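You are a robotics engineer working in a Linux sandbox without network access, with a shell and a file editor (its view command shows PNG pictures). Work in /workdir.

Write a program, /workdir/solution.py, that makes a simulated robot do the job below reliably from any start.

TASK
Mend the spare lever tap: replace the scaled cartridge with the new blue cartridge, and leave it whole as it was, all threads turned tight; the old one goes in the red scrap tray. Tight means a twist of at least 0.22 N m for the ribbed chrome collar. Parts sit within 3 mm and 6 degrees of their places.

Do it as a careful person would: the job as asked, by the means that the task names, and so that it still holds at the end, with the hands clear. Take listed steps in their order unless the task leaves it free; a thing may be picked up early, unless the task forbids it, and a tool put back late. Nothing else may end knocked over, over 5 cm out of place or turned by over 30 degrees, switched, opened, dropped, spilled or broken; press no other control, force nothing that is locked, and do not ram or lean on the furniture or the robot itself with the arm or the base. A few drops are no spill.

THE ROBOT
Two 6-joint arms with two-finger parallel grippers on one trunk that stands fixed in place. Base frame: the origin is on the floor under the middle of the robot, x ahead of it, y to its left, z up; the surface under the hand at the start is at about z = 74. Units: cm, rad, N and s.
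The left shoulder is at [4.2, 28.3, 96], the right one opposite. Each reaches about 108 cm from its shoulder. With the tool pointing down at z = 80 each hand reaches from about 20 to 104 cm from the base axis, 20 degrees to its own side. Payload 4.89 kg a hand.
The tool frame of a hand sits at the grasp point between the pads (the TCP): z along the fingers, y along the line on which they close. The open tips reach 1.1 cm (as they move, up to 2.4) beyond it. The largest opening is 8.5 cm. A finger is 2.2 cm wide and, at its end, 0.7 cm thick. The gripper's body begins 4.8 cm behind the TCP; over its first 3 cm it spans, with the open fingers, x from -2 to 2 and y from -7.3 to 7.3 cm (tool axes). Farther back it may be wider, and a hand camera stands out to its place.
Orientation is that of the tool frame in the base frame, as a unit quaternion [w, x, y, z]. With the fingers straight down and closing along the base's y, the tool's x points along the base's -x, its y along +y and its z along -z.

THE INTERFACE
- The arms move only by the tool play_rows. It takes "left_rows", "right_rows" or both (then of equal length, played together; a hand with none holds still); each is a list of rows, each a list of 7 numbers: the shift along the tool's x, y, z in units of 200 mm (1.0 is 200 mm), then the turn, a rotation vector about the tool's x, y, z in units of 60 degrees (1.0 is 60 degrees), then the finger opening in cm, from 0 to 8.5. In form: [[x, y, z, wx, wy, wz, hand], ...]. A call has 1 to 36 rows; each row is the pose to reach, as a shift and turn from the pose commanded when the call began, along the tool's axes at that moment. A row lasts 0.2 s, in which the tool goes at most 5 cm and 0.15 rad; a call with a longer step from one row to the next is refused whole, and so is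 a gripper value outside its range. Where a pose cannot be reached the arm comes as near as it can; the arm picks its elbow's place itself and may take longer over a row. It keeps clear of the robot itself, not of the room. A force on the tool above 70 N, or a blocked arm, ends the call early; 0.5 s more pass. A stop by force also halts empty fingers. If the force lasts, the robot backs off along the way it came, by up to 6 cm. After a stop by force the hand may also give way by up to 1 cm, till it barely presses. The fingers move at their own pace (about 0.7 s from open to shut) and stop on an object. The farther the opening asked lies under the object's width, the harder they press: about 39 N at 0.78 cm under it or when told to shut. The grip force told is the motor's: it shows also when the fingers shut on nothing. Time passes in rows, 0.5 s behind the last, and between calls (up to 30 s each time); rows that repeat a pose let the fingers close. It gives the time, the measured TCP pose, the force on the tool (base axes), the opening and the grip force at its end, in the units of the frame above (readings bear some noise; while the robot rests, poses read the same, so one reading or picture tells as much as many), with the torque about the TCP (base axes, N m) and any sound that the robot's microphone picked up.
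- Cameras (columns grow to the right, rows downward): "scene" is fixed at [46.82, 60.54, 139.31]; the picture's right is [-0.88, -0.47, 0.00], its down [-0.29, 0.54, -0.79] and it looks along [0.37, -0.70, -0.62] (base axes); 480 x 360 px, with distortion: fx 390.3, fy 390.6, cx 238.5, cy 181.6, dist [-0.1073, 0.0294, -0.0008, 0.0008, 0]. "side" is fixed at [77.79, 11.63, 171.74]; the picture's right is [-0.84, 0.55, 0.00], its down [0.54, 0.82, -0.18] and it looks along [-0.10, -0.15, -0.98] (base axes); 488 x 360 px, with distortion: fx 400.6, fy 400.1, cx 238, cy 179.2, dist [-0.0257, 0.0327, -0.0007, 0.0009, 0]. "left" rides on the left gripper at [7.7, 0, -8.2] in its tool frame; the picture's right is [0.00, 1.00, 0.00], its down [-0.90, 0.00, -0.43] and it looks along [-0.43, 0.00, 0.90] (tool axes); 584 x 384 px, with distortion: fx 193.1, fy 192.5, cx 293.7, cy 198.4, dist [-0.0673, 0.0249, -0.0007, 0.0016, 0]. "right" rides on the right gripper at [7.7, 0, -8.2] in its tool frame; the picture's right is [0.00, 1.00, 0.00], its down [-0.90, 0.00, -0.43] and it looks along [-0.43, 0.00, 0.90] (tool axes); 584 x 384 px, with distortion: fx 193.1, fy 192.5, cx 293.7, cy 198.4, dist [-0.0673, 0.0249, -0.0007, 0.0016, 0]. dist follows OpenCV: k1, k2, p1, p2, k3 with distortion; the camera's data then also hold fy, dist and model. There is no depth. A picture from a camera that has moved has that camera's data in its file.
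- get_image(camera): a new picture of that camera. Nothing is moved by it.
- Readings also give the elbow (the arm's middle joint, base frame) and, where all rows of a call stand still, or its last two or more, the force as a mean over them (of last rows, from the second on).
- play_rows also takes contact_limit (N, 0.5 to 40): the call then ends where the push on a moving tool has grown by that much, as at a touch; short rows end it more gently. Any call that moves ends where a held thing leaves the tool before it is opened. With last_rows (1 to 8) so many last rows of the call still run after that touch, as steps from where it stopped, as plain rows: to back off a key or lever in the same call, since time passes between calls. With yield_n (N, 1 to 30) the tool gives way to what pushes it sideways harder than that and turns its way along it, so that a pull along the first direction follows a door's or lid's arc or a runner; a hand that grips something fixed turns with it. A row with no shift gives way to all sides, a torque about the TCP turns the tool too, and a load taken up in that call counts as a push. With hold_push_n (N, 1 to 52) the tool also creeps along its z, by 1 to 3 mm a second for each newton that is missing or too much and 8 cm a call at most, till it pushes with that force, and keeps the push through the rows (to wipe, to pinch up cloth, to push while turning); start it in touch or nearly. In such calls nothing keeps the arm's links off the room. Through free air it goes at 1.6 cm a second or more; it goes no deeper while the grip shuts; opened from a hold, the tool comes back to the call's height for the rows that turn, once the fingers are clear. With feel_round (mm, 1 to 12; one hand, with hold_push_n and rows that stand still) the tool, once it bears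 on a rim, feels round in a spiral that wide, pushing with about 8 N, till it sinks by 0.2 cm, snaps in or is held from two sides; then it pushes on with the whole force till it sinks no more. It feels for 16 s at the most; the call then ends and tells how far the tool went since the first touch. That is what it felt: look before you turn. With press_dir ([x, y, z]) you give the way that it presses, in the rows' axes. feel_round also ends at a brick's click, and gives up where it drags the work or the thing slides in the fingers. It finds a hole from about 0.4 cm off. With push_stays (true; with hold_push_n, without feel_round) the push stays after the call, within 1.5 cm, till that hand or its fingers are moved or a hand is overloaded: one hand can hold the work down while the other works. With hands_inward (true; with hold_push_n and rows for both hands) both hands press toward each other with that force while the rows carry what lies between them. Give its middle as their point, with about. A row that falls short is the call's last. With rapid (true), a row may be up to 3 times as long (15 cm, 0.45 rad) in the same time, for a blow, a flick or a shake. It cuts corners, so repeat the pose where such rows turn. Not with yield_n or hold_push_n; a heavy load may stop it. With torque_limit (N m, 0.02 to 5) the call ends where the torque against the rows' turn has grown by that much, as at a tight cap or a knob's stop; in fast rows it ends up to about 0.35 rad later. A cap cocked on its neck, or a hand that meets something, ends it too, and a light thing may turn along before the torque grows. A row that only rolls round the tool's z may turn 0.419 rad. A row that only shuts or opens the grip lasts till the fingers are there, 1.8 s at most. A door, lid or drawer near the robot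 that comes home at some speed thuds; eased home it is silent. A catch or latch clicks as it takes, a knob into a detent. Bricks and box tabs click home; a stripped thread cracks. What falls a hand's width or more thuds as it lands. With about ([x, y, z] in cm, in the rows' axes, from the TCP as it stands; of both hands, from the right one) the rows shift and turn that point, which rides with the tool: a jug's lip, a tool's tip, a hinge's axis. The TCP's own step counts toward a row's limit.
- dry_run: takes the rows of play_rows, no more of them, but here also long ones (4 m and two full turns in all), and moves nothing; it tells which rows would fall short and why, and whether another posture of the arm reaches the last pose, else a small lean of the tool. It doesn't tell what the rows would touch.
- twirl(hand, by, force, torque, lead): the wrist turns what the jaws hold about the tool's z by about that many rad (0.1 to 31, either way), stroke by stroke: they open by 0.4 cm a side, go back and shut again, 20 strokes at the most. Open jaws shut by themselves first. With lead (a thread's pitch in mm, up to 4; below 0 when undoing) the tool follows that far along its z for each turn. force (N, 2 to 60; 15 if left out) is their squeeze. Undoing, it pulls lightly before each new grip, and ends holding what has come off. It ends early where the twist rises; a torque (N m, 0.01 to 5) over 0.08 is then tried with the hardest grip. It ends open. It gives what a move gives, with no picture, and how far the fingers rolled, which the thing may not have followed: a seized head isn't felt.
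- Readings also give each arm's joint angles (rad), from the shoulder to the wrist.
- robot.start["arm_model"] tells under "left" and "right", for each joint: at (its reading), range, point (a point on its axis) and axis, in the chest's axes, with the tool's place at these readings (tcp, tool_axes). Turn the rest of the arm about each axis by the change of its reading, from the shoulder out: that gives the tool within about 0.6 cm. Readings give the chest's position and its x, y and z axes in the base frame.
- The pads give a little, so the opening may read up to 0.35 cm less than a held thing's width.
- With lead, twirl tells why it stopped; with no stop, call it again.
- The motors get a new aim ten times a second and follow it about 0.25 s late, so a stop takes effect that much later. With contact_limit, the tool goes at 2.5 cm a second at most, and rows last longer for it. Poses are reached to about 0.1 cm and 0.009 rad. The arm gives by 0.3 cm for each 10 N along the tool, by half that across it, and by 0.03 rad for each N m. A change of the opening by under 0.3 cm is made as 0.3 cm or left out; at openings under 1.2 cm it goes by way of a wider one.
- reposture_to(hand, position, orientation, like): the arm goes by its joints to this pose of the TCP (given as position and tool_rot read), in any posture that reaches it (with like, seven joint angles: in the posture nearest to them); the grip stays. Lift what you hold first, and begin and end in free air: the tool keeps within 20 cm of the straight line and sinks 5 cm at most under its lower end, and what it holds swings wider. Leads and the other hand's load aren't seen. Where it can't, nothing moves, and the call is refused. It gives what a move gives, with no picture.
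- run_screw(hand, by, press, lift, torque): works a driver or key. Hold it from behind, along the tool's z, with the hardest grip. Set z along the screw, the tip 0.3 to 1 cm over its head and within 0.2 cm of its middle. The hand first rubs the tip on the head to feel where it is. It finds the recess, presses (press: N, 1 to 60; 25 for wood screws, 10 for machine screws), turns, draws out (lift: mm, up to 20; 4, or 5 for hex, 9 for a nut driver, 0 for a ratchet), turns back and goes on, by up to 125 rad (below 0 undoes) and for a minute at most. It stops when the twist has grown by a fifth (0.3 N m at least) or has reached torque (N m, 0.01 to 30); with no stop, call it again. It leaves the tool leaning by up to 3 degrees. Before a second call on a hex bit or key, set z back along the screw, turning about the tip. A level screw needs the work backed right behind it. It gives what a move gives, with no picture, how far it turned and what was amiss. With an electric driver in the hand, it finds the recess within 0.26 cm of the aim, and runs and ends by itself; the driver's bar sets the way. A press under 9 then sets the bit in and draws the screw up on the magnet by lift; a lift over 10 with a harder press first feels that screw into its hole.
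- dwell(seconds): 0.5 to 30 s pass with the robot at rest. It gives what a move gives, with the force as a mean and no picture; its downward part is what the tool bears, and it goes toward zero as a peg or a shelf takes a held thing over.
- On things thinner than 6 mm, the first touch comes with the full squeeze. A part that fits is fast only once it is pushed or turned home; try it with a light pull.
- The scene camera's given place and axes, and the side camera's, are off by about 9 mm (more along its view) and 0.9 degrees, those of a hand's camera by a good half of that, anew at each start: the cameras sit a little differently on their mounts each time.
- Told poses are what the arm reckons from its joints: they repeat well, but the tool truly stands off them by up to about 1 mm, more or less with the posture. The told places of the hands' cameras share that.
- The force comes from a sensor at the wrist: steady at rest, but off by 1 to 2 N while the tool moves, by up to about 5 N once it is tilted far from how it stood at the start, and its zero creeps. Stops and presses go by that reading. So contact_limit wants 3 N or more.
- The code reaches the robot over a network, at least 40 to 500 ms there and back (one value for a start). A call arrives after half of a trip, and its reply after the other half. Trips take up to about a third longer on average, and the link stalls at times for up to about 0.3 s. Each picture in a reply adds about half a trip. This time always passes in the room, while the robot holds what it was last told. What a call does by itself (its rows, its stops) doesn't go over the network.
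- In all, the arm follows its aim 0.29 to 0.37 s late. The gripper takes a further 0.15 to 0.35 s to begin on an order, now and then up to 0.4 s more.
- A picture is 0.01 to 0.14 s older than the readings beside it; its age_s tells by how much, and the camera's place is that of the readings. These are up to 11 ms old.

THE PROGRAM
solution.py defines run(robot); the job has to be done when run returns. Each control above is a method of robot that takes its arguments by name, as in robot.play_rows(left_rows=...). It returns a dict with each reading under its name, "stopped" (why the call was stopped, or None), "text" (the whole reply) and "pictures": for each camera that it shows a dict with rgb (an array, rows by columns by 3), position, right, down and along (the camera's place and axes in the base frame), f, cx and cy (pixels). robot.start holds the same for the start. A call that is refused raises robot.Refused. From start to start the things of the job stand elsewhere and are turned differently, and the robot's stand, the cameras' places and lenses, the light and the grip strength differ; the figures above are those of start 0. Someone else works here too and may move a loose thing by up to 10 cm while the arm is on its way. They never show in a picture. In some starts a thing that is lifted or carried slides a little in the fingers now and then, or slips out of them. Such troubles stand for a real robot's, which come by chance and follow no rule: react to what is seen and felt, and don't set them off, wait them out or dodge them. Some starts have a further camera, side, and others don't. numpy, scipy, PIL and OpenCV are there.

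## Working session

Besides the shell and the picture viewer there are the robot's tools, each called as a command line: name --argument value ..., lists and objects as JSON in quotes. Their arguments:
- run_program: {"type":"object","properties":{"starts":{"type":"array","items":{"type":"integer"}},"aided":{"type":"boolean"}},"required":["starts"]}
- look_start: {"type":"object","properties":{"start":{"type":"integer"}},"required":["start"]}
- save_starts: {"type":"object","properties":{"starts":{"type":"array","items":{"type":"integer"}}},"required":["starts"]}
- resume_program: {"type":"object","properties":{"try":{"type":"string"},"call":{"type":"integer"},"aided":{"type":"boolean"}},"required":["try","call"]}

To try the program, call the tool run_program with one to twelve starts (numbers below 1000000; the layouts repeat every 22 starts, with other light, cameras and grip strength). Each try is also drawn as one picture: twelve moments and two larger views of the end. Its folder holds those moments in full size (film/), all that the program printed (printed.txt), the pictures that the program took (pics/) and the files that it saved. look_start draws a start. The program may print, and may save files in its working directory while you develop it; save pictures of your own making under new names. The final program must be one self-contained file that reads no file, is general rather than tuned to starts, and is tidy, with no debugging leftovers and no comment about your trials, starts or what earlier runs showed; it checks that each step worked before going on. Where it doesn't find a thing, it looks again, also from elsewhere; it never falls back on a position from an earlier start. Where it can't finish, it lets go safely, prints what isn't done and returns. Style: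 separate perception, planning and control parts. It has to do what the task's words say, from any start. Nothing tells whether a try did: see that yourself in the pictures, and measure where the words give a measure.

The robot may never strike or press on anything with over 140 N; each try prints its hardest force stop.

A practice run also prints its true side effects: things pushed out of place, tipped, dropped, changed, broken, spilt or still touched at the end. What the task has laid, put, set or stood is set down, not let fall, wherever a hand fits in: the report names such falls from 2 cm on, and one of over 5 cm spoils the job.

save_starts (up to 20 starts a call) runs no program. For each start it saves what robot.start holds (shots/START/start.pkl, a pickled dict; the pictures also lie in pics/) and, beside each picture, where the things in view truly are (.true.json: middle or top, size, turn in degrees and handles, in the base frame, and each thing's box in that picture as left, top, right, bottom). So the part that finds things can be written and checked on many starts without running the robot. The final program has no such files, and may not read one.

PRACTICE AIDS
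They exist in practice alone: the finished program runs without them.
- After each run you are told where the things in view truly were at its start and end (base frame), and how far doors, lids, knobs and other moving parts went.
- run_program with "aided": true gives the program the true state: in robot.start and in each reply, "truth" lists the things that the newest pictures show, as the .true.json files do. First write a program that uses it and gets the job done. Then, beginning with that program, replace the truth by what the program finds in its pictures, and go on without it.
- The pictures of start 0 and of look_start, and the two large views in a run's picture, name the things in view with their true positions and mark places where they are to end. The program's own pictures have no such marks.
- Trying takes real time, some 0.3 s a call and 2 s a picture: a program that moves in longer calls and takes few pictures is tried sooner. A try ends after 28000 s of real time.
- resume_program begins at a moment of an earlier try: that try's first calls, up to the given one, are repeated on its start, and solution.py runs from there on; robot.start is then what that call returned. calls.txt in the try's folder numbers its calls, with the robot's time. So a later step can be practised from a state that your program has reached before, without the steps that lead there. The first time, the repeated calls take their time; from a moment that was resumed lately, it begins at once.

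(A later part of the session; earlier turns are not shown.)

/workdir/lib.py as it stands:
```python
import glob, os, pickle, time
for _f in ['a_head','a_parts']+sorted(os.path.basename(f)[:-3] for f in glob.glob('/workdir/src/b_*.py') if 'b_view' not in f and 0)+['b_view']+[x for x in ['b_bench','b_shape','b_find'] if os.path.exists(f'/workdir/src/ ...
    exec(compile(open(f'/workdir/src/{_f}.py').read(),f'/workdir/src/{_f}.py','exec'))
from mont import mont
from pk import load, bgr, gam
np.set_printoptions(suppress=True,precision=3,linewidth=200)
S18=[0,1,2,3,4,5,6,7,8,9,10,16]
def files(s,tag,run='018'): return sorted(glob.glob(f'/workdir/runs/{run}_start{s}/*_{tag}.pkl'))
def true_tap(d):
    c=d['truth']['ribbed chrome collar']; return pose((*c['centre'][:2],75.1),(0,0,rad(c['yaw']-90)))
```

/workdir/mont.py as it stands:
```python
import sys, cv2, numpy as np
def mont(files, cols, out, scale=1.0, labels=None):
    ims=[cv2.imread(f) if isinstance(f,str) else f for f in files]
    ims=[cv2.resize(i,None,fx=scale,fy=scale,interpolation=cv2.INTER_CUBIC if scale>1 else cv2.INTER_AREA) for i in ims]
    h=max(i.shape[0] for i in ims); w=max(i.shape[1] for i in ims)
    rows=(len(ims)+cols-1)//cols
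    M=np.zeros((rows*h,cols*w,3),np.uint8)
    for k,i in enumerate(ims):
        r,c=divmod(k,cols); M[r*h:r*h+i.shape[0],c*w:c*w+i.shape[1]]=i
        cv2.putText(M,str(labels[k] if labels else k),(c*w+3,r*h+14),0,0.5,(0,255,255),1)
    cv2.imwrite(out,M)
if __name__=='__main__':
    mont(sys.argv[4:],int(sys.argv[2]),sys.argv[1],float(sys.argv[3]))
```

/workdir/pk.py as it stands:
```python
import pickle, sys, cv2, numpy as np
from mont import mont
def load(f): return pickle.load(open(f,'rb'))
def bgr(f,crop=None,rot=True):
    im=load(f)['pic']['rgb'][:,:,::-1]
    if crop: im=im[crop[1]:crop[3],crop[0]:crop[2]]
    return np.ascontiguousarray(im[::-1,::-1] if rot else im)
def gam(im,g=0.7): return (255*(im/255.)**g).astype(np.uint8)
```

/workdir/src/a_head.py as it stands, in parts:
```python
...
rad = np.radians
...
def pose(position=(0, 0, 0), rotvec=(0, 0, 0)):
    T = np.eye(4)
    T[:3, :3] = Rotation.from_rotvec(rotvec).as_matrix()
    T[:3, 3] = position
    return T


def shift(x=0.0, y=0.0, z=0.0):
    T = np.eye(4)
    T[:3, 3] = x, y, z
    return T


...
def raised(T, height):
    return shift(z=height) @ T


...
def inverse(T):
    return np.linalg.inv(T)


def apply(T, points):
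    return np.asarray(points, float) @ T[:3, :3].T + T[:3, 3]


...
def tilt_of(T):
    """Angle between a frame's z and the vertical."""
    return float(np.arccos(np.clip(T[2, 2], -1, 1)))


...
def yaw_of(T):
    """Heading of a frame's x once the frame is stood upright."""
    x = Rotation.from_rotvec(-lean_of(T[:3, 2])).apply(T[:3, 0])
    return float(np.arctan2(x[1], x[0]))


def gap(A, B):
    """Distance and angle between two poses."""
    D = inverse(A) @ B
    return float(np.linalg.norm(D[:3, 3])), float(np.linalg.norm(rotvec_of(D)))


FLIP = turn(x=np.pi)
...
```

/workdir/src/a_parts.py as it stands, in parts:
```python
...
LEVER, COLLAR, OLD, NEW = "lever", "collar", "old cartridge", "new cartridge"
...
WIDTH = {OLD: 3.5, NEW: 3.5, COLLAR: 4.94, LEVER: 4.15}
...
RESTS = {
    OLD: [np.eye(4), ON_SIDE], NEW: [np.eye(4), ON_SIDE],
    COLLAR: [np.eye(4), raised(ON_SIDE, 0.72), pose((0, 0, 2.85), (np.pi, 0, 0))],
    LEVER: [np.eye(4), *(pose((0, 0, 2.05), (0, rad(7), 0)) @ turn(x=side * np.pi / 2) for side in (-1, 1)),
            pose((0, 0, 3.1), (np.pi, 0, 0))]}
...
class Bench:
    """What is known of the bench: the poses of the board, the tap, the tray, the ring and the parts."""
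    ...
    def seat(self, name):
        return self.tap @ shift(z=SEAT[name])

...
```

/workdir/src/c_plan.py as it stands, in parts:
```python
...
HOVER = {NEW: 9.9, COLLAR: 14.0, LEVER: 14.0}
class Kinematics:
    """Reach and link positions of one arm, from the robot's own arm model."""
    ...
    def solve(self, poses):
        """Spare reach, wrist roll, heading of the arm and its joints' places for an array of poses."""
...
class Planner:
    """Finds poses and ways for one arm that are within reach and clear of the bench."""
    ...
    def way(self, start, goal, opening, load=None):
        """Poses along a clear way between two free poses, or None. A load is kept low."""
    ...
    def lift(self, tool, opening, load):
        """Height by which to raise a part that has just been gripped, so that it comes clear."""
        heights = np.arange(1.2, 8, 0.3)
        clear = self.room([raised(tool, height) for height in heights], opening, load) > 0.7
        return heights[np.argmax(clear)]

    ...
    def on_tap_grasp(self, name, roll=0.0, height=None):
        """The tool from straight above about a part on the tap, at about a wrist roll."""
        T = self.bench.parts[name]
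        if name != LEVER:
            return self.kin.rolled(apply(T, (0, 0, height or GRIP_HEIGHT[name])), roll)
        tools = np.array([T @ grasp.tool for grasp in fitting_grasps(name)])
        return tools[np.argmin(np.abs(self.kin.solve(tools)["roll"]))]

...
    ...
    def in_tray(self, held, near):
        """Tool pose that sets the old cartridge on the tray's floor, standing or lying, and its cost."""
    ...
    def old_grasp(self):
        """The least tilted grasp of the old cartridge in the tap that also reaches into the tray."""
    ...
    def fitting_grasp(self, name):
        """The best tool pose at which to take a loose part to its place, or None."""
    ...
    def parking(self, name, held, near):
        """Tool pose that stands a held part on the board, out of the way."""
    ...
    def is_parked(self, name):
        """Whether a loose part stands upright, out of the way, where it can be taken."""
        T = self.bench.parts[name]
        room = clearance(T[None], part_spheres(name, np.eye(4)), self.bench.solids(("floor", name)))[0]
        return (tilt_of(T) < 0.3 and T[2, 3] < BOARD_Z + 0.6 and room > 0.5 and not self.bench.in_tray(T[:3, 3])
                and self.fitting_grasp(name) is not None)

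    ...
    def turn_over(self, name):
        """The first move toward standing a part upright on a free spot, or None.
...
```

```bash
a=s.index('def find_held'); b=s.index('def smooth_level')
s=s[:a]+'''def best_motions(scores, motions, spacing, count):
    """The best scoring motions that lie at least `spacing` apart."""
    chosen = []
    for _ in range(count):
        chosen.append(motions[np.argmax(scores)])
        scores = np.where(np.abs((motions - chosen[-1]) / spacing).max(1) < 1, -np.inf, scores)
    return chosen


def find_held(name, view, tool, expected, solids):
    """Pose of a part between the jaws, which may have slid and swung there, and the share of its outline seen."""
    shape = SHAPES[name]
    steady = refine(shape, [view], expected, tool, (0.03, 0.04, 0.03, 0.004, 0.004, 0.02), solids, (1.0, 0.7, 0.7))
    motions = np.array([(x, 0, z, 0, swing, 0) for x in np.arange(-1.2, 1.21, 0.12)
                        for z in np.arange(-0.6, 1.81, 0.12) for swing in np.arange(-0.24, 0.25, 0.04)])
    scores = outline_scores(shape, view, edge_field(view, 0.8), expected, tool, motions, solids)
    trials = [np.zeros(6)] + best_motions(scores, motions, (0.25, 1, 0.25, 1, 0.06, 1), 5)
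    slid = max((refine(shape, [view], moved(expected, tool, motion), tool, (0.3, 0.05, 0.3, 0.015, 0.06, 0.06), solids)
                for motion in trials), key=lambda fit: fit[1])
    return slid if slid[1] > steady[1] + 0.04 else steady


def follow_part(name, view, bench):
    """Pose of a part that stands or lies about where it was, and the share of its outline seen."""
    shape, T, solids = SHAPES[name], bench.parts[name], bench.solids(("floor", "leaflet", name))
    pivot = placed(np.eye(4), apply(T, MIDDLE[name]))
    is_round = name != LEVER and abs(T[2, 2]) > 0.8
    lean = 0.1 if is_round and name != COLLAR else 0.015
    spots = np.arange(-1.2, 1.3, 0.15)
    motions = np.array([(x, y, 0, 0, 0, yaw) for x in spots for y in spots
                        for yaw in ((0,) if is_round else np.arange(-0.24, 0.25, 0.04))])
    scores = outline_scores(shape, view, edge_field(view, 1.0), T, pivot, motions, solids)
    fits = [refine(shape, [view], moved(T, pivot, motion), pivot, (0.3, 0.3, 0.03, lean, lean, 0.1), solids)
            for motion in [np.zeros(6)] + best_motions(scores, motions, (0.4, 0.4, 1, 1, 1, 0.1), 2)]
    T, share = max(fits, key=lambda fit: fit[1])
    return fit_spin(shape, [view], T, solids) if name in (OLD, NEW) else (T, share)


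def fit_spin(shape, views, T, solids):
    """Fit a cartridge once more after turning it to match its dots."""
    T = spin_by_dots(shape, views, T)
    return refine(shape, views, T, T, (0.2, 0.2, 0.05, 0.04, 0.04, 0.1), solids, (1.2, 0.9, 0.7))


def fit_seated(name, views, bench, T):
    """Fit the height and the turn of a part that sits on the tap's axis; returns its pose and the share seen."""
    shape, solids = SHAPES[name], bench.solids(("floor", "leaflet", name))
    motions = np.array([(0, 0, z, 0, 0, yaw) for z in np.arange(-0.8, 0.81, 0.08)
                        for yaw in (np.arange(-0.3, 0.31, 0.03) if name == LEVER else (0,))])
    scores = sum(outline_scores(shape, view, edge_field(view, 0.8), T, T, motions, solids) for view in views)
    T = moved(T, T, motions[np.argmax(scores)])
    if name in (OLD, NEW):
        T = spin_by_dots(shape, views, T)
    return refine(shape, views, T, T, (0.05, 0.05, 0.15, 0.02, 0.02, 0.1), solids, (1.2, 0.9, 0.7, 0.7))


def find_on_tap(name, views, bench):
    """Pose of a part that sits, hangs or leans on the tap's top, or None."""
    solids, fields = bench.solids(("floor", "leaflet", name)), [edge_field(view, 1.2) for view in views]
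    snapped = [found for rise in (0.3, 1.9, 3.5) for yaw in np.arange(24 if name == LEVER else 1) * np.pi / 12
               for found in snap_to_edges(name, views, fields, bench.seat(name) @ pose(rise * UP, yaw * UP), solids,
                                          name != LEVER)]
    fits = [refine(SHAPES[name], views, T, T, (0.3, 0.3, 0.3, 0.1, 0.1, 0.15), solids)
            for _, T in sorted(snapped, key=lambda found: -found[0])[:6]]
    T, share = max(fits, key=lambda fit: fit[1])
    if name in (OLD, NEW):
        T, share = fit_spin(SHAPES[name], views, T, solids)
    return T if share > 0.52 else None


'''+s[b:]
s=s.replace("def snap_to_edges(name, views, fields, T, solids):","def snap_to_edges(name, views, fields, T, solids, may_lean=True):").replace("    for lean in leans:\n","    for lean in leans if may_lean else leans[:1]:\n")
s=s.replace('''    if name in (OLD, NEW):
        fits = [refine(shape, views, spin_by_dots(shape, views, T)[0], pivot, (0.2, 0.2, 0.05, 0.04, 0.04, 0.1),
                       solids, (1.2, 0.9, 0.7)) for T, _ in fits]
    return fits
''','''    return [fit_spin(shape, views, T, solids) for T, _ in fits] if name in (OLD, NEW) else fits
''')
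s=s.replace("till its two dots match, and how clearly they do (0 to 1).","till its two dots match.").replace("return T @ turn(z=angles[np.argmax(scores)]), float(scores.max())","return T @ turn(z=angles[np.argmax(scores)])")
open('/workdir/src/b_find.py','w').write(s)

s=open('/workdir/src/b_bench.py').read()
s=s.replace('''def calibrate(''','''def tap_between(red, blue, height):
    """The tap's pose from the places of its plate's dots."""
    return pose((*(red + blue)[:2] / 2, height), (0, 0, np.arctan2(*(blue - red)[1::-1]) - np.pi / 2))


def find_tap(views, board):
    """Pose of the tap, from a red and a blue dot at the right distance anywhere on the board, or None."""
    level = board @ shift(z=PLATE_DOTS[0, 2])
    reds, blues = (np.array([dot for view in views for dot in find_dots(view, level, 24, feature, DOT_RADIUS)])
                   for feature in (redness, blueness))
    best = 0, None
    for red, blue in itertools.product(reds, blues):
        if abs(np.linalg.norm(blue - red) - 2 * PLATE_DOTS[1, 1]) < 0.5:
            alike = [dots[np.linalg.norm(dots - dot, axis=1) < 0.7] for dots, dot in ((reds, red), (blues, blue))]
            support = len(alike[0]) * len(alike[1])
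            if support > best[0]:
                best = support, tap_between(*(np.median(dots, 0) for dots in alike), board[2, 3])
    return best[1]


def follow_tap(view, tap):
    """The tap's pose from one picture, if it is within a centimetre of where it was; else None."""
    expected = apply(tap, PLATE_DOTS)
    dots = np.array([view.at_height(pixel, expected[0, 2]) for _, pixel in plate_dots(view, tap, 1.2)])
    if len(dots) == 2 and abs(np.linalg.norm(dots[1] - dots[0]) - 2 * PLATE_DOTS[1, 1]) < 0.25:
        return tap_between(*dots, tap[2, 3])
    if len(dots):
        return tap if np.linalg.norm(expected - dots[:, None], axis=2).min() < 0.3 else None
    around = expected[:, None] + circle((0, 0, 0), 1.6 * DOT_RADIUS)[0]
    return None if view.shows(view.project(around)).all(1).any() else tap


def find_tray(view, near, reach):
    """Pose of the red tray around a pose, or None."""
    half, level = np.add(TRAY_HALF, 0.2), placed(near, (*near[:2, 3], BOARD_Z + TRAY_RIM / 2))
    tray, _ = best_rectangle(view, redness, level, reach + 9, half, 1.5, 0.4, rad(np.arange(-90, 90, 6)))
    tray, contrast = best_rectangle(view, redness, tray, 11, half, 1.5, 0.2, rad(np.arange(-6, 6.1, 1.5)))
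    return raised(tray, -TRAY_RIM / 2) if contrast > 0.45 else None


def find_ring(view, board):
    """Pose of the tan ring on the board, or None."""
    ring, contrast = best_rectangle(view, tan, raised(board, RING[2]), 32, (2.2, 2.2), 1, 0.25, [0])
    return raised(ring, -RING[2]) if contrast > 0.2 else None


def calibrate(''',1)
s=s.replace('''    """Pose of the green board's middle, up to a half turn, or None."""''','''    """Pose of the green board's middle, up to a half turn, or None."""''')
open('/workdir/src/b_bench.py','w').write(s)
s=open('/workdir/src/b_view.py').read()
s=s.replace('''def sample(image''','''def hide_solids(view, solids):
    for solid in solids:
        view.hidden[view.cover(solid.corners())] = 1


def sample(image''',1)
open('/workdir/src/b_view.py','w').write(s)
E
cat > src/e_job.py <<'E'
# ============================================================================
# The job
# ============================================================================

class Job:
    """The steps of the repair. Each one starts from what is known of the bench, so it can be tried again."""

    TIGHT = 0.33

    def __init__(self, robot):
        self.robot, self.bench = robot, Bench()
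        self.hands = [Hand(Arm(robot, side), self.bench) for side in ("left", "right")]
        self.hand = self.arm = self.planner = None

    def run(self):
        steps = [("find the tap, the tray and the new cartridge", self.survey),
                 ("take the lever off", self.remove_lever),
                 ("unscrew the collar", self.remove_collar),
                 ("put the old cartridge in the scrap tray", self.scrap_old),
                 ("fit the new cartridge", self.fit_new),
                 ("screw the collar on tight", self.fit_collar),
                 ("fit the lever", self.fit_lever),
                 ("check the result", self.inspect)]
        for number, (task, step) in enumerate(steps):
            if not self.attempt(task, step):
                print("Not done:", "; ".join(task for task, _ in steps[number:]))
                break
        else:
            print("Done: the new cartridge is fitted, the tap is whole and the old cartridge is in the tray.")
        self.attempt("take the hands away", self.withdraw, search=False)

    def attempt(self, task, step, search=True):
        """Run a step till it works, finding lost parts again between the tries."""
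        for _ in range(7):
            try:
                for name in list(self.hand.lost) if search and self.hand else ():
                    if self.hand.load:
                        self.hand.park()
                    self.hand.locate(name)
                step()
                return True
            except Dropped as trouble:
                print(f"{task}: {trouble}")
                if self.hand.load:
                    name, held = self.hand.load
                    self.hand.load = None
                    self.hand.lose(name, (self.arm.pose @ held)[:3, 3])
            except (Trouble, self.robot.Refused) as trouble:
                print(f"{task}: {trouble}")
        return False

    # ---- Finding the things ------------------------------------------------

    def choose_hand(self, target):
        """Give the job to the hand whose shoulder is nearer, and move the other one aside."""
        self.hand, idle = sorted(self.hands, key=lambda hand: np.linalg.norm(hand.arm.kin.shoulder - target))
        self.arm, self.planner = self.hand.arm, self.hand.planner
        self.move_aside(idle)

    def move_aside(self, hand):
        outward = np.sign(hand.arm.kin.shoulder[1])
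        if hand.arm.position[2] < 108:
            hand.go(placed(hand.arm.aim, (*hand.arm.position[:2], 108)) if self.bench.tap is None
                    else hand.arm.kin.rolled((58, outward * 12, 112), 0))
        hand.go(tool_pose((45, outward * 45, 112), np.pi))

    def overview(self):
        """Find the board and the tray from above; returns the picture."""
        bench = self.bench
        pictures = self.robot.start["pictures"].values()
        guesses = [find_board(View(picture, white=table_tint(View(picture)))) for picture in pictures]
        places = [board[:3, 3] for board in guesses if board is not None]
        target = np.median(places, 0) if places else np.array([78, -1, BOARD_Z])
        for dx, dy in ((0, 0), (0, 0), (-8, 0), (0, 16), (0, -16), (6, 0)):
            self.choose_hand(target)
            y = np.clip(target[1], -20, 20) + dy
            self.hand.go(self.arm.kin.rolled((58 + dx, y, 112), 0, rad(20)))
            view = self.hand.look()
            board = find_board(view)
            tray = None if board is None else find_tray(view, board, 26)
            if tray is None:
                continue
            target = board[:3, 3]
            spans = [np.linalg.norm(hand.arm.kin.shoulder - target) for hand in (self.hand, *self.hands)]
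            if spans[0] < min(spans) + 1.5:
                bench.board = board @ turn(z=np.pi * (apply(inverse(board), tray[:3, 3])[1] > 0))
                bench.tray = tray
                return view
        raise Trouble("the board with the tray is not in sight")

    def circle_tap(self):
        """Pictures of the tap from above and from several sides."""
        kin, axis, views = self.arm.kin, self.bench.tap[:3, 3], []
        ahead = apply(turn(z=kin.heading(axis)), (1, 0, 0))
        facing = np.pi * (self.bench.tap[0, 0] > 0) - yaw_of(self.bench.tap)
        for roll, tilt, back, height in ((0, 0, 3, 22), (0, 0, 2, 18), (0, 20, 0, 18.5), (50, 0, 1, 18),
                                         (-50, 0, 1, 18), (140, 0, 1, 18)):
            tool = kin.rolled(axis - back * ahead + height * UP, 0, rad(tilt))
            tool = tool @ turn(z=rad(roll) + wrap(yaw_of(tool @ FLIP) + facing))
            if kin.spare([tool]) > Planner.SPARE:
                self.hand.go(tool)
                views.append(self.hand.look())
        return views

    def survey(self):
        """Find everything, and on the way the true place of the hand's camera."""
        bench = self.bench
        views = [self.overview()]
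        hand = self.hand
        bench.tap = bench.board @ shift(2)
        bench.parts = {name: bench.seat(name) for name in (LEVER, COLLAR, OLD)}
        for _ in range(3):
            views += self.circle_tap()
            for reach in (14, 5):
                hand.mount, bench.board, _, _ = calibrate(views, hand.mount, bench.board, None, reach)
            tap = find_tap(views, bench.board)
            if tap is None:
                continue
            for reach in (3, 2):
                hand.mount, bench.board, tap, misses = calibrate(views, hand.mount, bench.board, tap, reach)
            bench.move_tap(tap)
            if len(misses) >= 12 and np.median(np.abs(misses)) < 0.5:
                break
        else:
            raise Trouble("the tap's plate is not clearly in sight")
        bench.board = bench.board @ turn(z=np.pi * (bench.board[:3, 0] @ tap[:3, 0] < 0))
        bench.ring = find_ring(views[1], bench.board)
        self.watch_tray(views[1])
        lever, share = fit_seated(LEVER, views[1:4], bench, bench.seat(LEVER))
        if share < SURE:
            raise Trouble("the lever is not on the tap")
        self.lever_turn = yaw_of(inverse(bench.tap) @ lever)
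        bench.parts[LEVER] = bench.seat(LEVER) @ turn(z=self.lever_turn)
        new, share = find_loose(NEW, views[:4], bench, bench.board[:3, 3], 34)
        if share > SURE:
            bench.parts[NEW] = new
        else:
            hand.lose(NEW, apply(bench.board, (0, 20, 0)))

    def watch_tray(self, view):
        """Bring the tray's pose up to date, and return how far it has moved."""
        bench, before = self.bench, self.bench.tray
        tray = find_tray(view, before, 14)
        if tray is None:
            trays = (find_tray(view, before, 30) for view in self.hand.look_at(before[:3, 3], 24, 3))
            tray = next((tray for tray in trays if tray is not None), None)
        if tray is None:
            raise Trouble("the tray is not in sight")
        bench.tray = tray
        return gap(before, tray)[0]

    # ---- Work at the tap ---------------------------------------------------

    def grip_on_tap(self, name, tool):
        """Grip a part on the tap, following the tap if it has shifted."""
        hand, before = self.hand, self.bench.tap
        hand.line_up(tool, WIDTH[name])
        hand.watch_tap(hand.look())
        try:
            hand.grip(self.bench.tap @ inverse(before) @ tool, WIDTH[name])
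        except Trouble:
            hand.lose(name, tool[:3, 3])
            raise

    def watch_seated(self, name):
        """Measure a part on the tap from above; returns its height over its seat and its turn."""
        hand, bench = self.hand, self.bench
        view = hand.look()
        T, share = fit_seated(name, [view], bench, bench.parts[name])
        if share < SURE:
            hand.lose(name, bench.tap[:3, 3])
            raise Trouble(f"the {name} is not on the tap")
        bench.parts[name] = T
        seen_with = bench.tap
        hand.watch_tap(view)
        bench.parts[name] = seen_with @ inverse(bench.tap) @ bench.parts[name]
        off = inverse(bench.seat(name)) @ bench.parts[name]
        return off[2, 3], yaw_of(off)

    def hold_over_tap(self, name):
        """Fetch a part and line it up, level, over the tap's axis; returns its height there over the board."""
        hand, arm = self.hand, self.arm
        if hand.load and not hand.load[0] == name:
            hand.park()
        if not hand.load:
            hand.fetch(name)
        for tries in range(5):
            tool, cost = self.planner.over_tap(name, hand.load[1], HOVER[name], arm.aim, tries == 0, self.lever_turn)
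            if not np.isfinite(cost):
                hand.park()
                raise Trouble(f"the {name} is held in a way that does not reach the tap")
            distance, angle = gap(arm.pose, tool)
            if tries and distance < 0.3 and angle < 0.05:
                arm.glide([tool], exact=True)
                return
            hand.go(tool)
            hand.watch_tap(hand.watch_load())
        raise Trouble(f"the {name} keeps shifting in the jaws")

    def held_over_seat(self, name):
        """Height of the held part over its seat."""
        return apply(inverse(self.bench.seat(name)), (self.arm.pose @ self.hand.load[1])[:3, 3])[2]

    def leave_on_tap(self, name):
        """Note that the held part now sits on the tap's axis."""
        T = inverse(self.bench.tap) @ self.arm.pose @ self.hand.load[1]
        self.bench.parts[name] = self.bench.tap @ pose(T[2, 3] * UP, yaw_of(T) * UP)
        self.hand.load = None

    def missed(self, name):
        self.arm.relax()
        self.hand.rise(HOVER[name] - SEAT[name] - self.held_over_seat(name))
        return Trouble(f"the {name} did not go on straight")

    def push_home(self, name, force):
        """Press on a part's top with the shut fingers; returns its height over its seat under that push."""
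        hand, arm = self.hand, self.arm
        top = apply(self.bench.seat(name), (0, 0, SECTIONS[name][-1][2] + 0.15 * (name == LEVER) + finger_reach(0)))
        tool = placed(self.planner.on_tap_grasp(name), top)
        hand.go(raised(tool, 2.0), exact=True)
        arm.fingers(0)
        arm.tare()
        touched = arm.touch(raised(tool, -0.5), 4)
        if touched:
            arm.press(force, 10)
        height = arm.position[2] - top[2]
        arm.relax()
        hand.rise(2.0 - height)
        if not touched:
            hand.lose(name, top)
            raise Trouble(f"the {name} is not on the tap")
        return height

    def tug(self):
        """Pull lightly at what the jaws hold; returns whether it stays."""
        arm, before = self.arm, self.arm.aim
        stays = arm.touch(raised(before, 0.7), 4, 0.07)
        if stays:
            arm.line(before)
        return stays

    # ---- Taking the tap apart ----------------------------------------------

    def remove_lever(self):
        hand, arm = self.hand, self.arm
        if self.bench.is_on_tap(LEVER):
            self.grip_on_tap(LEVER, self.planner.on_tap_grasp(LEVER))
            hand.take(LEVER)
            arm.line(raised(arm.aim, 3.0), step=1.5)
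            if arm.force[2] < -10:
                arm.line(raised(arm.aim, -3.0), step=0.2)
                self.leave_on_tap(LEVER)
                hand.let_go(WIDTH[LEVER])
                raise Trouble("the lever did not come off its stem")
            hand.watch_load()
        hand.stow(LEVER)

    def remove_collar(self):
        hand, arm = self.hand, self.arm
        if self.bench.is_on_tap(COLLAR):
            self.grip_on_tap(COLLAR, self.planner.on_tap_grasp(COLLAR, 2.7))
            rise = (inverse(self.bench.seat(COLLAR)) @ self.bench.parts[COLLAR])[2, 3]
            left = 2 * np.pi * (THREAD_TURNS + 0.07 - max(rise, 0) / THREAD_PITCH)
            for _ in range(16):
                if left < 0.3 and not self.tug():
                    break
                roll = arm.kin.solve(arm.aim)["roll"][0]
                angle = min(max(left, 0.7), 5.4)
                if roll - angle < -2.8:
                    arm.fingers(6.2)
                    arm.roll(min(angle, 2.7) - roll, step=0.41)
                    arm.fingers(0)
                gain = angle / (2 * np.pi) * THREAD_PITCH
                arm.roll(-angle, gain, step=0.41, torque_limit=0.9)
                self.bench.parts[COLLAR] = raised(self.bench.parts[COLLAR], gain)
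                left -= angle
            else:
                hand.let_go(WIDTH[COLLAR])
                raise Trouble("the collar did not come free")
            self.bench.parts[COLLAR] = arm.pose @ inverse(top_grasp(COLLAR, GRIP_HEIGHT[COLLAR]).tool)
            hand.take(COLLAR)
            hand.lift()
        hand.stow(COLLAR)

    def scrap_old(self):
        hand, arm, bench = self.hand, self.arm, self.bench
        if bench.is_on_tap(OLD):
            self.grip_on_tap(OLD, self.planner.old_grasp())
            hand.take(OLD)
            arm.line(raised(arm.aim, SEAT[OLD] - self.held_over_seat(OLD) - 2.7), step=0.45)
            hand.watch_load()
        elif not hand.load:
            hand.fetch(OLD)
        for tries in range(4):
            view = hand.look()
            hide_solids(view, part_solids(OLD, arm.pose @ hand.load[1]))
            if self.watch_tray(view) < 1 and tries:
                break
            tool, cost = self.planner.in_tray(hand.load[1], arm.aim)
            if not np.isfinite(cost):
                hand.park()
                raise Trouble("the old cartridge is held in a way that does not reach the tray")
            hand.go(raised(tool, 3.0))
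        hand.set_down(tool)
        if not bench.in_tray(apply(bench.parts[OLD], MIDDLE[OLD]), 1.2):
            raise Trouble("the old cartridge is not in the tray")

    # ---- Putting the tap together ------------------------------------------

    def start_new(self):
        """Stand the new cartridge in the mouth of the bore, as deep as the finger tips allow."""
        hand, arm = self.hand, self.arm
        self.hold_over_tap(NEW)
        tips = apply(arm.aim, [(x, 0, finger_reach(arm.width)) for x in (-1.1, 1.1)])[:, 2].min()
        way = min(tips - self.bench.tap[2, 3] - BORE_TOP - 0.25, HOVER[NEW] - BORE_TOP + 1.3)
        deepest = raised(arm.aim, -way)
        arm.tare()
        arm.touch(deepest, 4, 0.2)
        if self.held_over_seat(NEW) > BORE_TOP - SEAT[NEW] - 0.3:
            raise self.missed(NEW)
        arm.touch(deepest, 18, 0.15)
        self.leave_on_tap(NEW)
        hand.let_go(WIDTH[NEW])

    def fit_new(self):
        hand, arm, bench = self.hand, self.arm, self.bench
        if not bench.is_on_tap(NEW):
            self.start_new()
        is_home = False
        for _ in range(5):
            hand.line_up(self.planner.on_tap_grasp(NEW, 0, TOP_GRIP_HEIGHT), WIDTH[NEW])
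            height, twist = self.watch_seated(NEW)
            if is_home and abs(twist) < rad(2.5):
                if self.push_home(NEW, 35) < 0.15:
                    return
            self.grip_on_tap(NEW, self.planner.on_tap_grasp(NEW, -twist / 2, TOP_GRIP_HEIGHT + max(-height, 0)))
            start = arm.position[2]
            if abs(twist) > 0.005:
                arm.roll(twist, step=0.1, torque_limit=0.5)
            arm.press(24, 12)
            height += arm.position[2] - start
            is_home = height < 0.5
            bench.parts[NEW] = bench.seat(NEW) @ shift(z=0 if is_home else height)
            arm.relax()
            hand.let_go(WIDTH[NEW])
        raise Trouble("the new cartridge does not go home")

    def start_collar(self):
        """Set the collar on its thread and give it the first part of a turn."""
        hand, arm = self.hand, self.arm
        self.hold_over_tap(COLLAR)
        arm.tare()
        arm.touch(raised(arm.aim, -self.held_over_seat(COLLAR)), 4, 0.3)
        arm.press(5, 5)
        if self.held_over_seat(COLLAR) > SHORT_OF_SEAT[COLLAR] - 0.1:
            raise self.missed(COLLAR)
        arm.swing(self.bench.tap[:3, 3], 1.0, torque_limit=0.25)
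        self.leave_on_tap(COLLAR)
        hand.let_go(WIDTH[COLLAR])

    def is_tight(self):
        """Twist the gripped collar in very small steps till it takes the wanted torque."""
        arm = self.arm
        for _ in range(12):
            arm.roll(0.006)
            if arm.torque[2] > self.TIGHT:
                break
        tight = arm.torque[2] > self.TIGHT
        arm.relax()
        return tight

    def fit_collar(self):
        hand, arm, bench = self.hand, self.arm, self.bench
        if not bench.is_on_tap(COLLAR):
            self.start_collar()
        rise = (inverse(bench.seat(COLLAR)) @ bench.parts[COLLAR])[2, 3]
        height = GRIP_HEIGHT[COLLAR] + np.clip(rise, 0, THREAD_TURNS * THREAD_PITCH) - rise
        self.grip_on_tap(COLLAR, self.planner.on_tap_grasp(COLLAR, -2.5, height))
        for _ in range(3):
            if not arm.roll(5.0, -5.0 / (2 * np.pi) * THREAD_PITCH, step=0.41, torque_limit=0.2):
                break
            arm.fingers(6.2)
            arm.roll(-5.0, step=0.41)
            arm.fingers(0)
        for _ in range(2):
            arm.twirl(12, force=30, lead=10 * THREAD_PITCH, torque=0.4)
            arm.tare()
            arm.fingers(0)
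            tight = self.is_tight() and self.tug()
            if tight:
                break
        bench.parts[COLLAR] = bench.seat(COLLAR)
        hand.let_go(WIDTH[COLLAR])
        hand.line_up(self.planner.on_tap_grasp(COLLAR), WIDTH[COLLAR])
        height, _ = self.watch_seated(COLLAR)
        if not tight or height > 0.25:
            self.remove_collar()
            raise Trouble("the collar did not run down tight")

    def start_lever(self):
        """Slide the lever onto the stem."""
        hand, arm = self.hand, self.arm
        self.hold_over_tap(LEVER)
        arm.tare()
        arm.touch(raised(arm.aim, -self.held_over_seat(LEVER)), 4, 0.2)
        arm.press(12, 8)
        if self.held_over_seat(LEVER) > SHORT_OF_SEAT[LEVER] - 0.1:
            raise self.missed(LEVER)
        arm.relax()
        self.leave_on_tap(LEVER)
        hand.let_go(WIDTH[LEVER])

    def fit_lever(self):
        hand, arm, bench = self.hand, self.arm, self.bench
        if not bench.is_on_tap(LEVER):
            self.start_lever()
        for force in (46, 52, 52):
            self.push_home(LEVER, force)
            bench.parts[LEVER] = placed(bench.parts[LEVER], bench.seat(LEVER)[:3, 3])
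            hand.line_up(self.planner.on_tap_grasp(LEVER), WIDTH[LEVER])
            _, twist = self.watch_seated(LEVER)
            self.grip_on_tap(LEVER, self.planner.on_tap_grasp(LEVER))
            if abs(twist - self.lever_turn) > rad(2.5):
                arm.roll(twist - self.lever_turn, step=0.01, torque_limit=0.4)
            before = arm.aim
            is_fast = self.tug()
            arm.line(before, step=0.2)
            hand.let_go(WIDTH[LEVER])
            if is_fast:
                return
        raise Trouble("the lever does not snap on")

    # ---- The end -----------------------------------------------------------

    def inspect(self):
        """Look at the lever on the tap and at the old cartridge in the tray once more."""
        hand, bench = self.hand, self.bench
        if hand.load or not bench.in_tray(apply(bench.parts[OLD], MIDDLE[OLD]), 1.2):
            self.scrap_old()
        hand.line_up(self.planner.on_tap_grasp(LEVER), WIDTH[LEVER])
        height, twist = self.watch_seated(LEVER)
        if abs(height) > 0.3 or abs(twist - self.lever_turn) > rad(5):
            self.fit_lever()
            raise Trouble("the lever did not sit as it had")
        for view in hand.look_at(apply(bench.parts[OLD], MIDDLE[OLD]), 14, 1):
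            self.watch_tray(view)
            hand.watch(OLD)
        if not bench.in_tray(apply(bench.parts[OLD], MIDDLE[OLD]), 1.2):
            raise Trouble("the old cartridge is not in the tray")

    def withdraw(self):
        """Set down whatever is still held, and take the hand away from the bench."""
        if self.hand is not None:
            if self.hand.load:
                self.hand.park()
            elif self.planner.room([self.arm.aim], self.arm.width)[0] < 0.3:
                self.hand.let_go(min(self.arm.width, 6))
            self.move_aside(self.hand)


def run(robot):
    Job(robot).run()
E
python - <<'E'
s=open('/workdir/src/c_plan.py').read()
a=s.index('    def over_tap'); b=s.index('    def in_tray')
s=s[:a]+'''    def over_tap(self, name, held, height, near, may_spin=True, lever_turn=0.0):
        """Tool pose that holds a part level on the tap's axis, and its cost. Round parts may be spun to suit the arm."""
        T = self.bench.tap @ pose(height * UP, lever_turn * UP)
        if name != LEVER:
            T = placed(turn(z=yaw_of(near @ held)), T[:3, 3])
        angles = np.arange(-18, 18) * np.pi / 18 if may_spin and name != LEVER else [0]
        tools = np.array([T @ turn(z=angle) for angle in angles]) @ inverse(held)
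        state = self.kin.solve(tools)
        cost = self.effort(tools, name, WIDTH[name]) + 0.2 * turn_between(tools, near) + 0.4 * state["roll"] ** 2
        return tools[np.argmin(cost)], cost.min()

'''+s[b:]
s=s.replace('''(3 - np.einsum("nij,ij->n", tools[:, :3, :3], near[:3, :3]))''','turn_between(tools, near)')
s=s.replace('''(same & (np.einsum("nij,ij->n", tools[:, :3, :3], T[:3, :3]) > 2.85))''','(same & (turn_between(tools, T) < 0.15))')
s=s.replace('''def opening_for''','''def turn_between(poses, T):
    """A measure of the turn from a pose to each of many: the angle's square for small ones, 4 at the most."""
    return 3 - np.einsum("nij,ij->n", poses[:, :3, :3], T[:3, :3])


def opening_for''',1)
s=s.replace("HOVER[name] - 1.2, tool)","HOVER[name], tool)")
s=s.replace('''    def is_parked''','''    def right_below(self, tool, name, held):
        """Tool pose that sets a part down on the nearest free spot just as it is held."""
        spots = np.array(self.spots(name, 6, 3, 20))
        points = apply(tool @ held, SHAPES[name].patches)
        tools = np.array([shift(*spot - (*points[:, :2].mean(0), points[:, 2].min())) @ tool for spot in spots])
        return tools[np.argmin(np.minimum(self.effort(tools, name, WIDTH[name]), 99) + 0.05 * np.arange(len(spots)))]

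    def is_parked''',1)
open('/workdir/src/c_plan.py','w').write(s)
E
cat > mk.sh <<'E'
#!/bin/bash
# mk.sh [debug]
cd /workdir/src; python - "$@" <<'P'
import sys
parts=['a_head','a_parts','b_view','b_bench','b_shape','b_find','c_plan','d_control','e_job']+sys.argv[1:]
open('../solution.py','w').write('\n\n\n'.join(open(p+'.py').read().strip('\n') for p in parts)+'\n')
P
cd ..; python -m py_compile solution.py && wc -l solution.py; python -m pyflakes solution.py 2>/dev/null
E
cat > src/debug.py <<'E'
import pickle, time, traceback
np.set_printoptions(suppress=True,precision=2,linewidth=160)
class D: n=0; truth={}; calls=0; job=None; t=0
NM={LEVER:'chrome tap lever',COLLAR:'ribbed chrome collar',NEW:'new blue cartridge',OLD:'scaled cartridge'}
CEN={LEVER:(3.35,0,1.55),COLLAR:(0,0,1.4),NEW:(0,0,3.05),OLD:(0,0,3.05)}
_log=open('log.txt','w')
def log(*a): print('[%d %.0fs]'%(D.calls,D.t),*a,file=_log,flush=True)
def ps(T): return 'None' if T is None else '%s y%.1f t%.1f'%(T[:3,3],np.degrees(yaw_of(T)),np.degrees(tilt_of(T)))
def err(name,T):
    t=D.truth.get(NM[name])
    if t is None or T is None: return ''
    return 'ERR %s tilt %s yaw %s'%(apply(T,CEN[name])-t['centre'],t['tilt'],t['yaw']-90)
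def fmt(x):
    if isinstance(x,np.ndarray): return ps(x) if x.shape==(4,4) else str(x)
    if isinstance(x,float): return '%.3f'%x
    if isinstance(x,tuple): return '('+', '.join(map(fmt,x))+')'
    return str(x) if isinstance(x,(str,int,bool,np.bool_,type(None))) else '.'
def trace(owner,fn,args=(),state=False,part=None):
    f=getattr(owner,fn) if not isinstance(owner,dict) else owner[fn]
    def g(*a,**k):
        t=time.process_time(); r=f(*a,**k); x=''
        if state: arm=D.job.arm; x='| at %s w%.2f F%s Tz%.2f'%(arm.position,arm.width,arm.force,arm.torque[2])
        if part is not None: x+=err(a[0],r[0] if isinstance(r,tuple) else r)
        log(fn,*[fmt(a[i]) for i in args if i<len(a)],'->',fmt(r),x,'%.1fs'%(time.process_time()-t) if time.process_time()-t>1 else ''); return r
    if isinstance(owner,dict): owner[fn]=g
    else: setattr(owner,fn,g)
for fn in ('find_loose','follow_part','find_held','fit_seated','find_on_tap'): trace(globals(),fn,(0,),part=True)
for fn in ('find_tap','follow_tap','find_tray','find_ring'): trace(globals(),fn)
for fn in ('turn_over','parking','fitting_grasp','is_parked','old_grasp'): trace(Planner,fn,(1,))
for fn in ('touch','press','twirl','swing'): trace(Arm,fn,(1,2) if fn!='touch' else (2,),True)
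for fn in ('grip','take'): trace(Hand,fn,(1,),True)
for fn in ('tug','is_tight','push_home','watch_seated','held_over_seat'): trace(Job,fn,(1,),True)
_look=Hand.look
def look(self):
    import copy
    pic=self.arm.picture(); keep=self.arm.picture; self.arm.picture=lambda:pic
    v=_look(self); del self.arm.picture; D.n+=1
    pickle.dump(dict(pic=dict(pic),pose=self.arm.pose,w=self.arm.width,truth=dict(D.truth),side=self.arm.side,mount=self.mount,white=self.white,bench=dict(copy.deepcopy(vars(self.bench))),load=self.load),open('%03d.pkl'%D.n,'wb'))
    log('look',D.n); return v
Hand.look=look
_att=Job.attempt
def attempt(self,task,step,**k):
    def st():
        log('=====',task)
        try: step()
        except Exception as e: log('!!!!!',type(e).__name__,e,[f.name for f in traceback.extract_tb(e.__traceback__) if f.name not in('g','st')],self.arm and self.arm.position); raise
    return _att(self,task,st,**k)
Job.attempt=attempt
def run(robot):
    class W:
        def __getattr__(s,k):
            f=getattr(robot,k)
            if k in('start','Refused'): return f
            def g(**kw):
                r=f(**kw); D.calls+=1; D.t=r.get('time',D.t) or D.t
                for t in r.get('truth',[]): D.truth[t['name']]=t
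                for l in r['text'].split('\n'):
                    if l.startswith('heard'): log('   ',l)
                if r.get('stopped') and 'force on the tool changed' not in r['stopped']: log('    stopped:',r['stopped'][:90])
                return r
            return g
    D.job=Job(W()); D.job.run(); print('calls',D.calls,'time',D.t,'cpu %.0f'%time.process_time())
E
chmod +x mk.sh; ./mk.sh debug
```

```text
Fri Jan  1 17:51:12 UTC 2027
            chosen.append(tools[k])
            apart, cost[k] = np.minimum(apart, np.linalg.norm(directions - directions[k], axis=1)), np.inf
        return chosen
src/a_head.py:25:class Dropped(Trouble):
src/a_parts.py:99:        for name in filter(self.is_on_tap, list(self.parts)):
src/a_parts.py:103:    def is_on_tap(self, name):
2389 solution.py
```

```bash
cd /workdir; cat > t8.py <<'E'
from lib import *
def mkbench(s):
    st=pickle.load(open(f'shots/{s}/start.pkl','rb')); import json
    tr={t['name']:t for f in glob.glob(f'shots/{s}/pics/*.true.json') for t in (lambda j: j if isinstance(j,list) else j.get('things',j))(json.load(open(f)))}
    c=tr['ribbed chrome collar']; tap=pose((*c['centre'][:2],75.1),(0,0,rad(c['yaw']-90)))
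    b=Bench(); b.tap=tap; b.board=tap@shift(-2); b.tray=tap@shift(0,-19); b.ring=tap@shift(2,14.5)
    b.parts={n:b.seat(n) for n in (LEVER,COLLAR,OLD)}; b.parts[NEW]=pose((*tr['new blue cartridge']['centre'][:2],75.2),(0.13,0,0))
    kin=min((Kinematics(st,k) for k in ('left','right')),key=lambda k:np.linalg.norm(k.shoulder-b.board[:3,3]))
    return b,Planner(kin,b)
def d(T,b): return 'None' if T is None else '%s t%.0f'%(np.round(apply(inverse(b.tap),T[:3,3]),1),np.degrees(tilt_of(T@FLIP)))
if __name__=='__main__':
  for s in (3,16,7,17):
    b,p=mkbench(s); print('---',s,b.tap[:2,3],p.kin.shoulder[1],'new',d(b.parts[NEW],b)); t=time.time()
    for n in (LEVER,COLLAR):
        g=p.on_tap_grasp(n); held=inverse(g)@b.parts.pop(n); g=raised(g,3 if n==LEVER else p.lift(g,4.9,(n,held))); T=p.parking(n,held,g)
        w=p.way(g,raised(T,1.2),WIDTH[n],(n,held)); print(n,'park',d(T,b),'yaw %.0f'%np.degrees(yaw_of(inverse(b.tap)@T@held)),len(w),[round(x[2,3]-75.1,1) for x in w[::3]],'%.1f'%(time.time()-t))
        b.parts[n]=T@held; print('   parked',p.is_parked(n))
    g=p.old_grasp(); held=inverse(g)@b.parts.pop(OLD); T,c=p.in_tray(held,g); print('old',d(g,b),d(T,b),c,len(p.way(raised(g,3.6),raised(T,3),3.5,(OLD,held))),'%.1f'%(time.time()-t)); b.parts[OLD]=T@held
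    for n in (NEW,COLLAR,LEVER):
        g=p.fitting_grasp(n); held=inverse(g)@b.parts.pop(n); T,c=p.over_tap(n,held,HOVER[n],g); w=p.way(raised(g,1.2),T,WIDTH[n],(n,held)); print(n,d(g,b),d(T,b),'%.1f'%c,len(w),p.kin.solve([g,T])['roll'],'%.1f'%(time.time()-t)); b.parts[n]=b.seat(n)
    for n,k in ((NEW,1),(COLLAR,1),(COLLAR,2),(LEVER,1),(LEVER,3)):
        keep=b.parts[n]; b.parts[n]=b.tap@pose((8,-11,0),(0,0,1.0))@RESTS[n][k]
        for i in range(3):
            t=time.time(); m=p.turn_over(n)
            if m is None: print(n,k,'NONE'); break
            T=b.parts.pop(n); held=inverse(m[0])@T; w=p.way(raised(m[0],1.2),raised(m[2],1.2),m[1],(n,held))
            print(n,k,'take',d(m[0],b),m[1],'leave',d(m[2],b),'lean %.0f'%np.degrees(gap(m[2]@held,m[3])[1]),'tilt %.0f'%np.degrees(tilt_of(m[3])),w and len(w),'%.1fs'%(time.time()-t)); b.parts[n]=m[3]
            if p.is_parked(n): break
        b.parts[n]=keep
E
OMP_NUM_THREADS=1 timeout 570 python t8.py
```

```text
--- 3 [86.5  6. ] 41.98 new [ 0.7 10.6  0.1] t173
lever park [ 7.5 11.   2.5] t0 yaw -15 18 [np.float64(16.7), np.float64(15.2), np.float64(12.2), np.float64(10.7), np.float64(8.2), np.float64(5.2)] 0.3
   parked True
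collar park [ -9.5 -27.    2.4] t0 yaw 15 29 [np.float64(16.6), np.float64(16.6), np.float64(14.6), np.float64(11.6), np.float64(8.6), np.float64(6.6), np.float64(6.1), np.float64(6.1), np.float64(5.6), np.float64(4.1)] 0.8
   parked True
old [ 0.  0. 11.] t0 [ -0.  -19.    5.2] t0 0.7789973937041228 17 1.3
new cartridge [ 0.7 11.1  4. ] t8 [-0.  -0.  13.8] t15 0.7 15 [0.945 0.358] 1.5
collar [ -9.5 -27.    2.4] t0 [ 0.  -0.  16.4] t0 0.7 27 [-0.257 -0.225] 1.7
lever [ 7.5 11.   2.5] t0 [ 0.   0.  16.5] t0 0.8 18 [-0.155 -0.268] 1.7
new cartridge 1 take [ 9.3 -9.   3.1] t23 3.5 leave [-10.1 -28.    2.7] t61 lean 180 tilt 0 30 5.0s
collar 1 take [ 9.6 -9.1  3.5] t37 4.94 leave [-10.3 -27.1   3.4] t39 lean 165 tilt 0 31 4.9s
collar 2 take [  8.8 -10.8   2.6] t45 4.94 leave [ 9.  11.6  3.5] t38 lean 135 tilt 90 53 4.9s
collar 2 take [ 8.  10.9  3.6] t27 4.94 leave [ 8.1 19.2  2.5] t50 lean 165 tilt 0 21 4.8s
lever 1 take [  8.1 -10.9   3.2] t34 4.15 leave [ 7.6 19.   3.2] t32 lean 3 tilt 90 39 6.4s
lever 1 take [12.5 19.7  3.1] t7 0.6 leave [ 7.3 23.2  4.1] t56 lean 34 tilt 0 40 6.4s
lever 3 take [  8.8 -11.5   3.4] t45 4.15 leave [-10.4 -26.9   3.2] t39 lean 7 tilt 90 31 6.6s
lever 3 take [ -7.4 -31.    3.1] t7 0.6 leave [-13.6 -29.9   4.1] t56 lean 34 tilt 0 42 6.7s
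--- 16 [73.5  4. ] 41.99 new [-8.7  9.2  0.1] t173
lever park [-6.5 20.   2.5] t0 yaw 15 23 [np.float64(16.7), np.float64(15.2), np.float64(12.2), np.float64(10.2), np.float64(7.2), np.float64(4.7), np.float64(4.2), np.float64(4.2)] 0.4
   parked True
collar park [-10.5  -2.    2.4] t0 yaw -15 21 [np.float64(16.6), np.float64(16.1), np.float64(13.6), np.float64(11.6), np.float64(10.1), np.float64(8.1), np.float64(5.1)] 0.8
   parked True
old [ 0.  0. 11.] t0 [  0.  -19.    5.2] t0 0.8596471075004823 17 1.3
new cartridge [-8.7  8.7  3.8] t3 [ 0.   0.  13.7] t5 0.5 13 [1.035 0.279] 1.5
collar [-10.5  -2.    2.4] t0 [ 0.   0.  16.4] t0 0.3 21 [0.217 0.122] 1.6
lever [-6.5 20.   2.5] t0 [ 0.   0.  16.5] t0 0.4 23 [-0.336 -0.339] 1.7
new cartridge 1 take [ 9.3 -9.   3.1] t23 3.5 leave [-2.9 26.   2.7] t61 lean 180 tilt 0 81 6.4s
collar 1 take [ 8.8 -9.7  3.6] t23 4.94 leave [-2.9 25.4  2.5] t50 lean 180 tilt 0 51 5.9s
collar 2 take [  7.3 -11.1   2.8] t34 4.94 leave [-3.8 26.3  3.3] t49 lean 45 tilt 90 56 5.6s
collar 2 take [-2.7 25.2  3.5] t34 4.94 leave [-2.7 25.4  2.7] t39 lean 180 tilt 0 25 5.7s
lever 1 NONE
lever 3 take [  7.6 -10.7   3.6] t22 4.15 leave [-2.6 25.5  2.8] t61 lean 7 tilt 90 42 7.5s
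lever 3 take [-6.9 22.5  3.1] t7 0.6 leave [-6.4 26.5  4.1] t56 lean 34 tilt 0 19 7.3s
--- 7 [86.5 -9. ] -41.99 new [-5.8 18.7  0.1] t173
lever park [ 1.5 24.   2.5] t0 yaw 0 23 [np.float64(16.7), np.float64(15.7), np.float64(12.7), np.float64(9.7), np.float64(6.7), np.float64(5.2), np.float64(4.7), np.float64(4.2)] 0.4
   parked True
collar park [-7.5 12.   2.4] t0 yaw 30 21 [np.float64(16.6), np.float64(16.6), np.float64(14.6), np.float64(12.6), np.float64(10.1), np.float64(7.1), np.float64(4.6)] 0.7
   parked True
old [ 0.   0.  11.3] t15 [ -0.  -19.    5.4] t15 1.0809805678590645 17 1.0
new cartridge [-5.8 19.2  3.8] t7 [ 0.  -0.  13.6] t0 0.5 18 [-1.079 -0.289] 1.3
collar [-7.5 12.   2.4] t0 [ 0.   0.  16.4] t0 0.5 21 [0.102 0.077] 1.4
lever [ 1.5 24.   2.5] t0 [ 0.   0.  16.5] t0 0.5 23 [-0.056  0.234] 1.5
new cartridge 1 take [ 9.3 -9.   3.1] t23 3.5 leave [ 6.9 26.   2.7] t61 lean 180 tilt 0 69 5.0s
collar 1 take [ 9.6 -9.1  3.5] t37 4.94 leave [ 6.6 25.2  3.4] t39 lean 165 tilt 0 66 4.9s
collar 2 take [  8.8 -10.8   2.6] t45 4.94 leave [ 5.9 26.5  3.5] t38 lean 135 tilt 90 55 4.7s
collar 2 take [ 6.4 25.2  3.5] t34 4.94 leave [ 6.7 25.4  2.7] t39 lean 180 tilt 0 31 4.8s
lever 1 take [  8.1 -10.9   3.2] t34 4.15 leave [ 6.4 25.1  3.2] t32 lean 3 tilt 90 45 6.4s
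lever 1 take [ 1.6 26.3  3.1] t7 0.6 leave [-4.4 27.5  4.1] t56 lean 34 tilt 0 21 6.3s
lever 3 take [  8.8 -11.5   3.4] t45 4.15 leave [-0.5 26.2  3.2] t39 lean 7 tilt 90 40 6.3s
lever 3 take [ 4.5 25.3  3.1] t7 0.6 leave [ 3.3 24.2  4.1] t56 lean 34 tilt 0 26 6.2s
--- 17 [ 76.5 -14. ] -42.0 new [-6.6 21.   0.1] t173
lever park [-11.5   8.    2.5] t0 yaw 30 19 [np.float64(16.7), np.float64(15.2), np.float64(12.7), np.float64(11.2), np.float64(8.2), np.float64(5.2), np.float64(3.7)] 0.3
   parked True
collar park [-11.5  -9.    2.4] t0 yaw -0 22 [np.float64(16.6), np.float64(16.1), np.float64(13.6), np.float64(11.6), np.float64(10.1), np.float64(7.1), np.float64(4.6), np.float64(3.6)] 0.7
   parked True
old [ 0.  0. 11.] t0 [  0.  -19.    5.1] t0 0.7974864901634378 17 1.2
new cartridge [-6.6 21.5  3.8] t7 [-0.   0.  13.6] t0 0.5 20 [0.654 0.288] 1.4
collar [-11.5  -9.    2.4] t0 [ 0.   0.  16.4] t0 0.3 21 [0.197 0.123] 1.5
lever [-11.5   8.    2.5] t0 [ 0.  -0.  16.5] t0 0.4 19 [-0.444  0.2  ] 1.6
new cartridge 1 take [ 9.3 -9.   3.1] t23 3.5 leave [ 6.9 26.   2.7] t61 lean 180 tilt 0 69 5.5s
collar 1 take [ 9.6 -9.1  3.5] t37 4.94 leave [-2.6 25.2  3.4] t39 lean 23 tilt 0 55 5.3s
collar 2 take [  8.8 -10.8   2.6] t45 4.94 leave [ 5.9 26.5  3.5] t38 lean 135 tilt 90 55 5.1s
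collar 2 take [ 6.4 25.2  3.5] t34 4.94 leave [-2.7 25.4  2.7] t39 lean 17 tilt 0 19 5.1s
lever 1 take [  8.1 -10.9   3.2] t34 4.15 leave [ 6.4 25.1  3.2] t32 lean 3 tilt 90 45 6.8s
lever 1 take [ 1.6 26.3  3.1] t7 0.6 leave [-6.4 26.5  4.1] t56 lean 34 tilt 0 21 6.9s
lever 3 take [  8.8 -11.5   3.4] t45 4.15 leave [-2.5 25.2  3.2] t39 lean 7 tilt 90 41 7.1s
lever 3 take [ 2.4 26.3  3.1] t7 0.6 leave [ 1.3 23.2  4.1] t56 lean 34 tilt 0 30 6.9s
```

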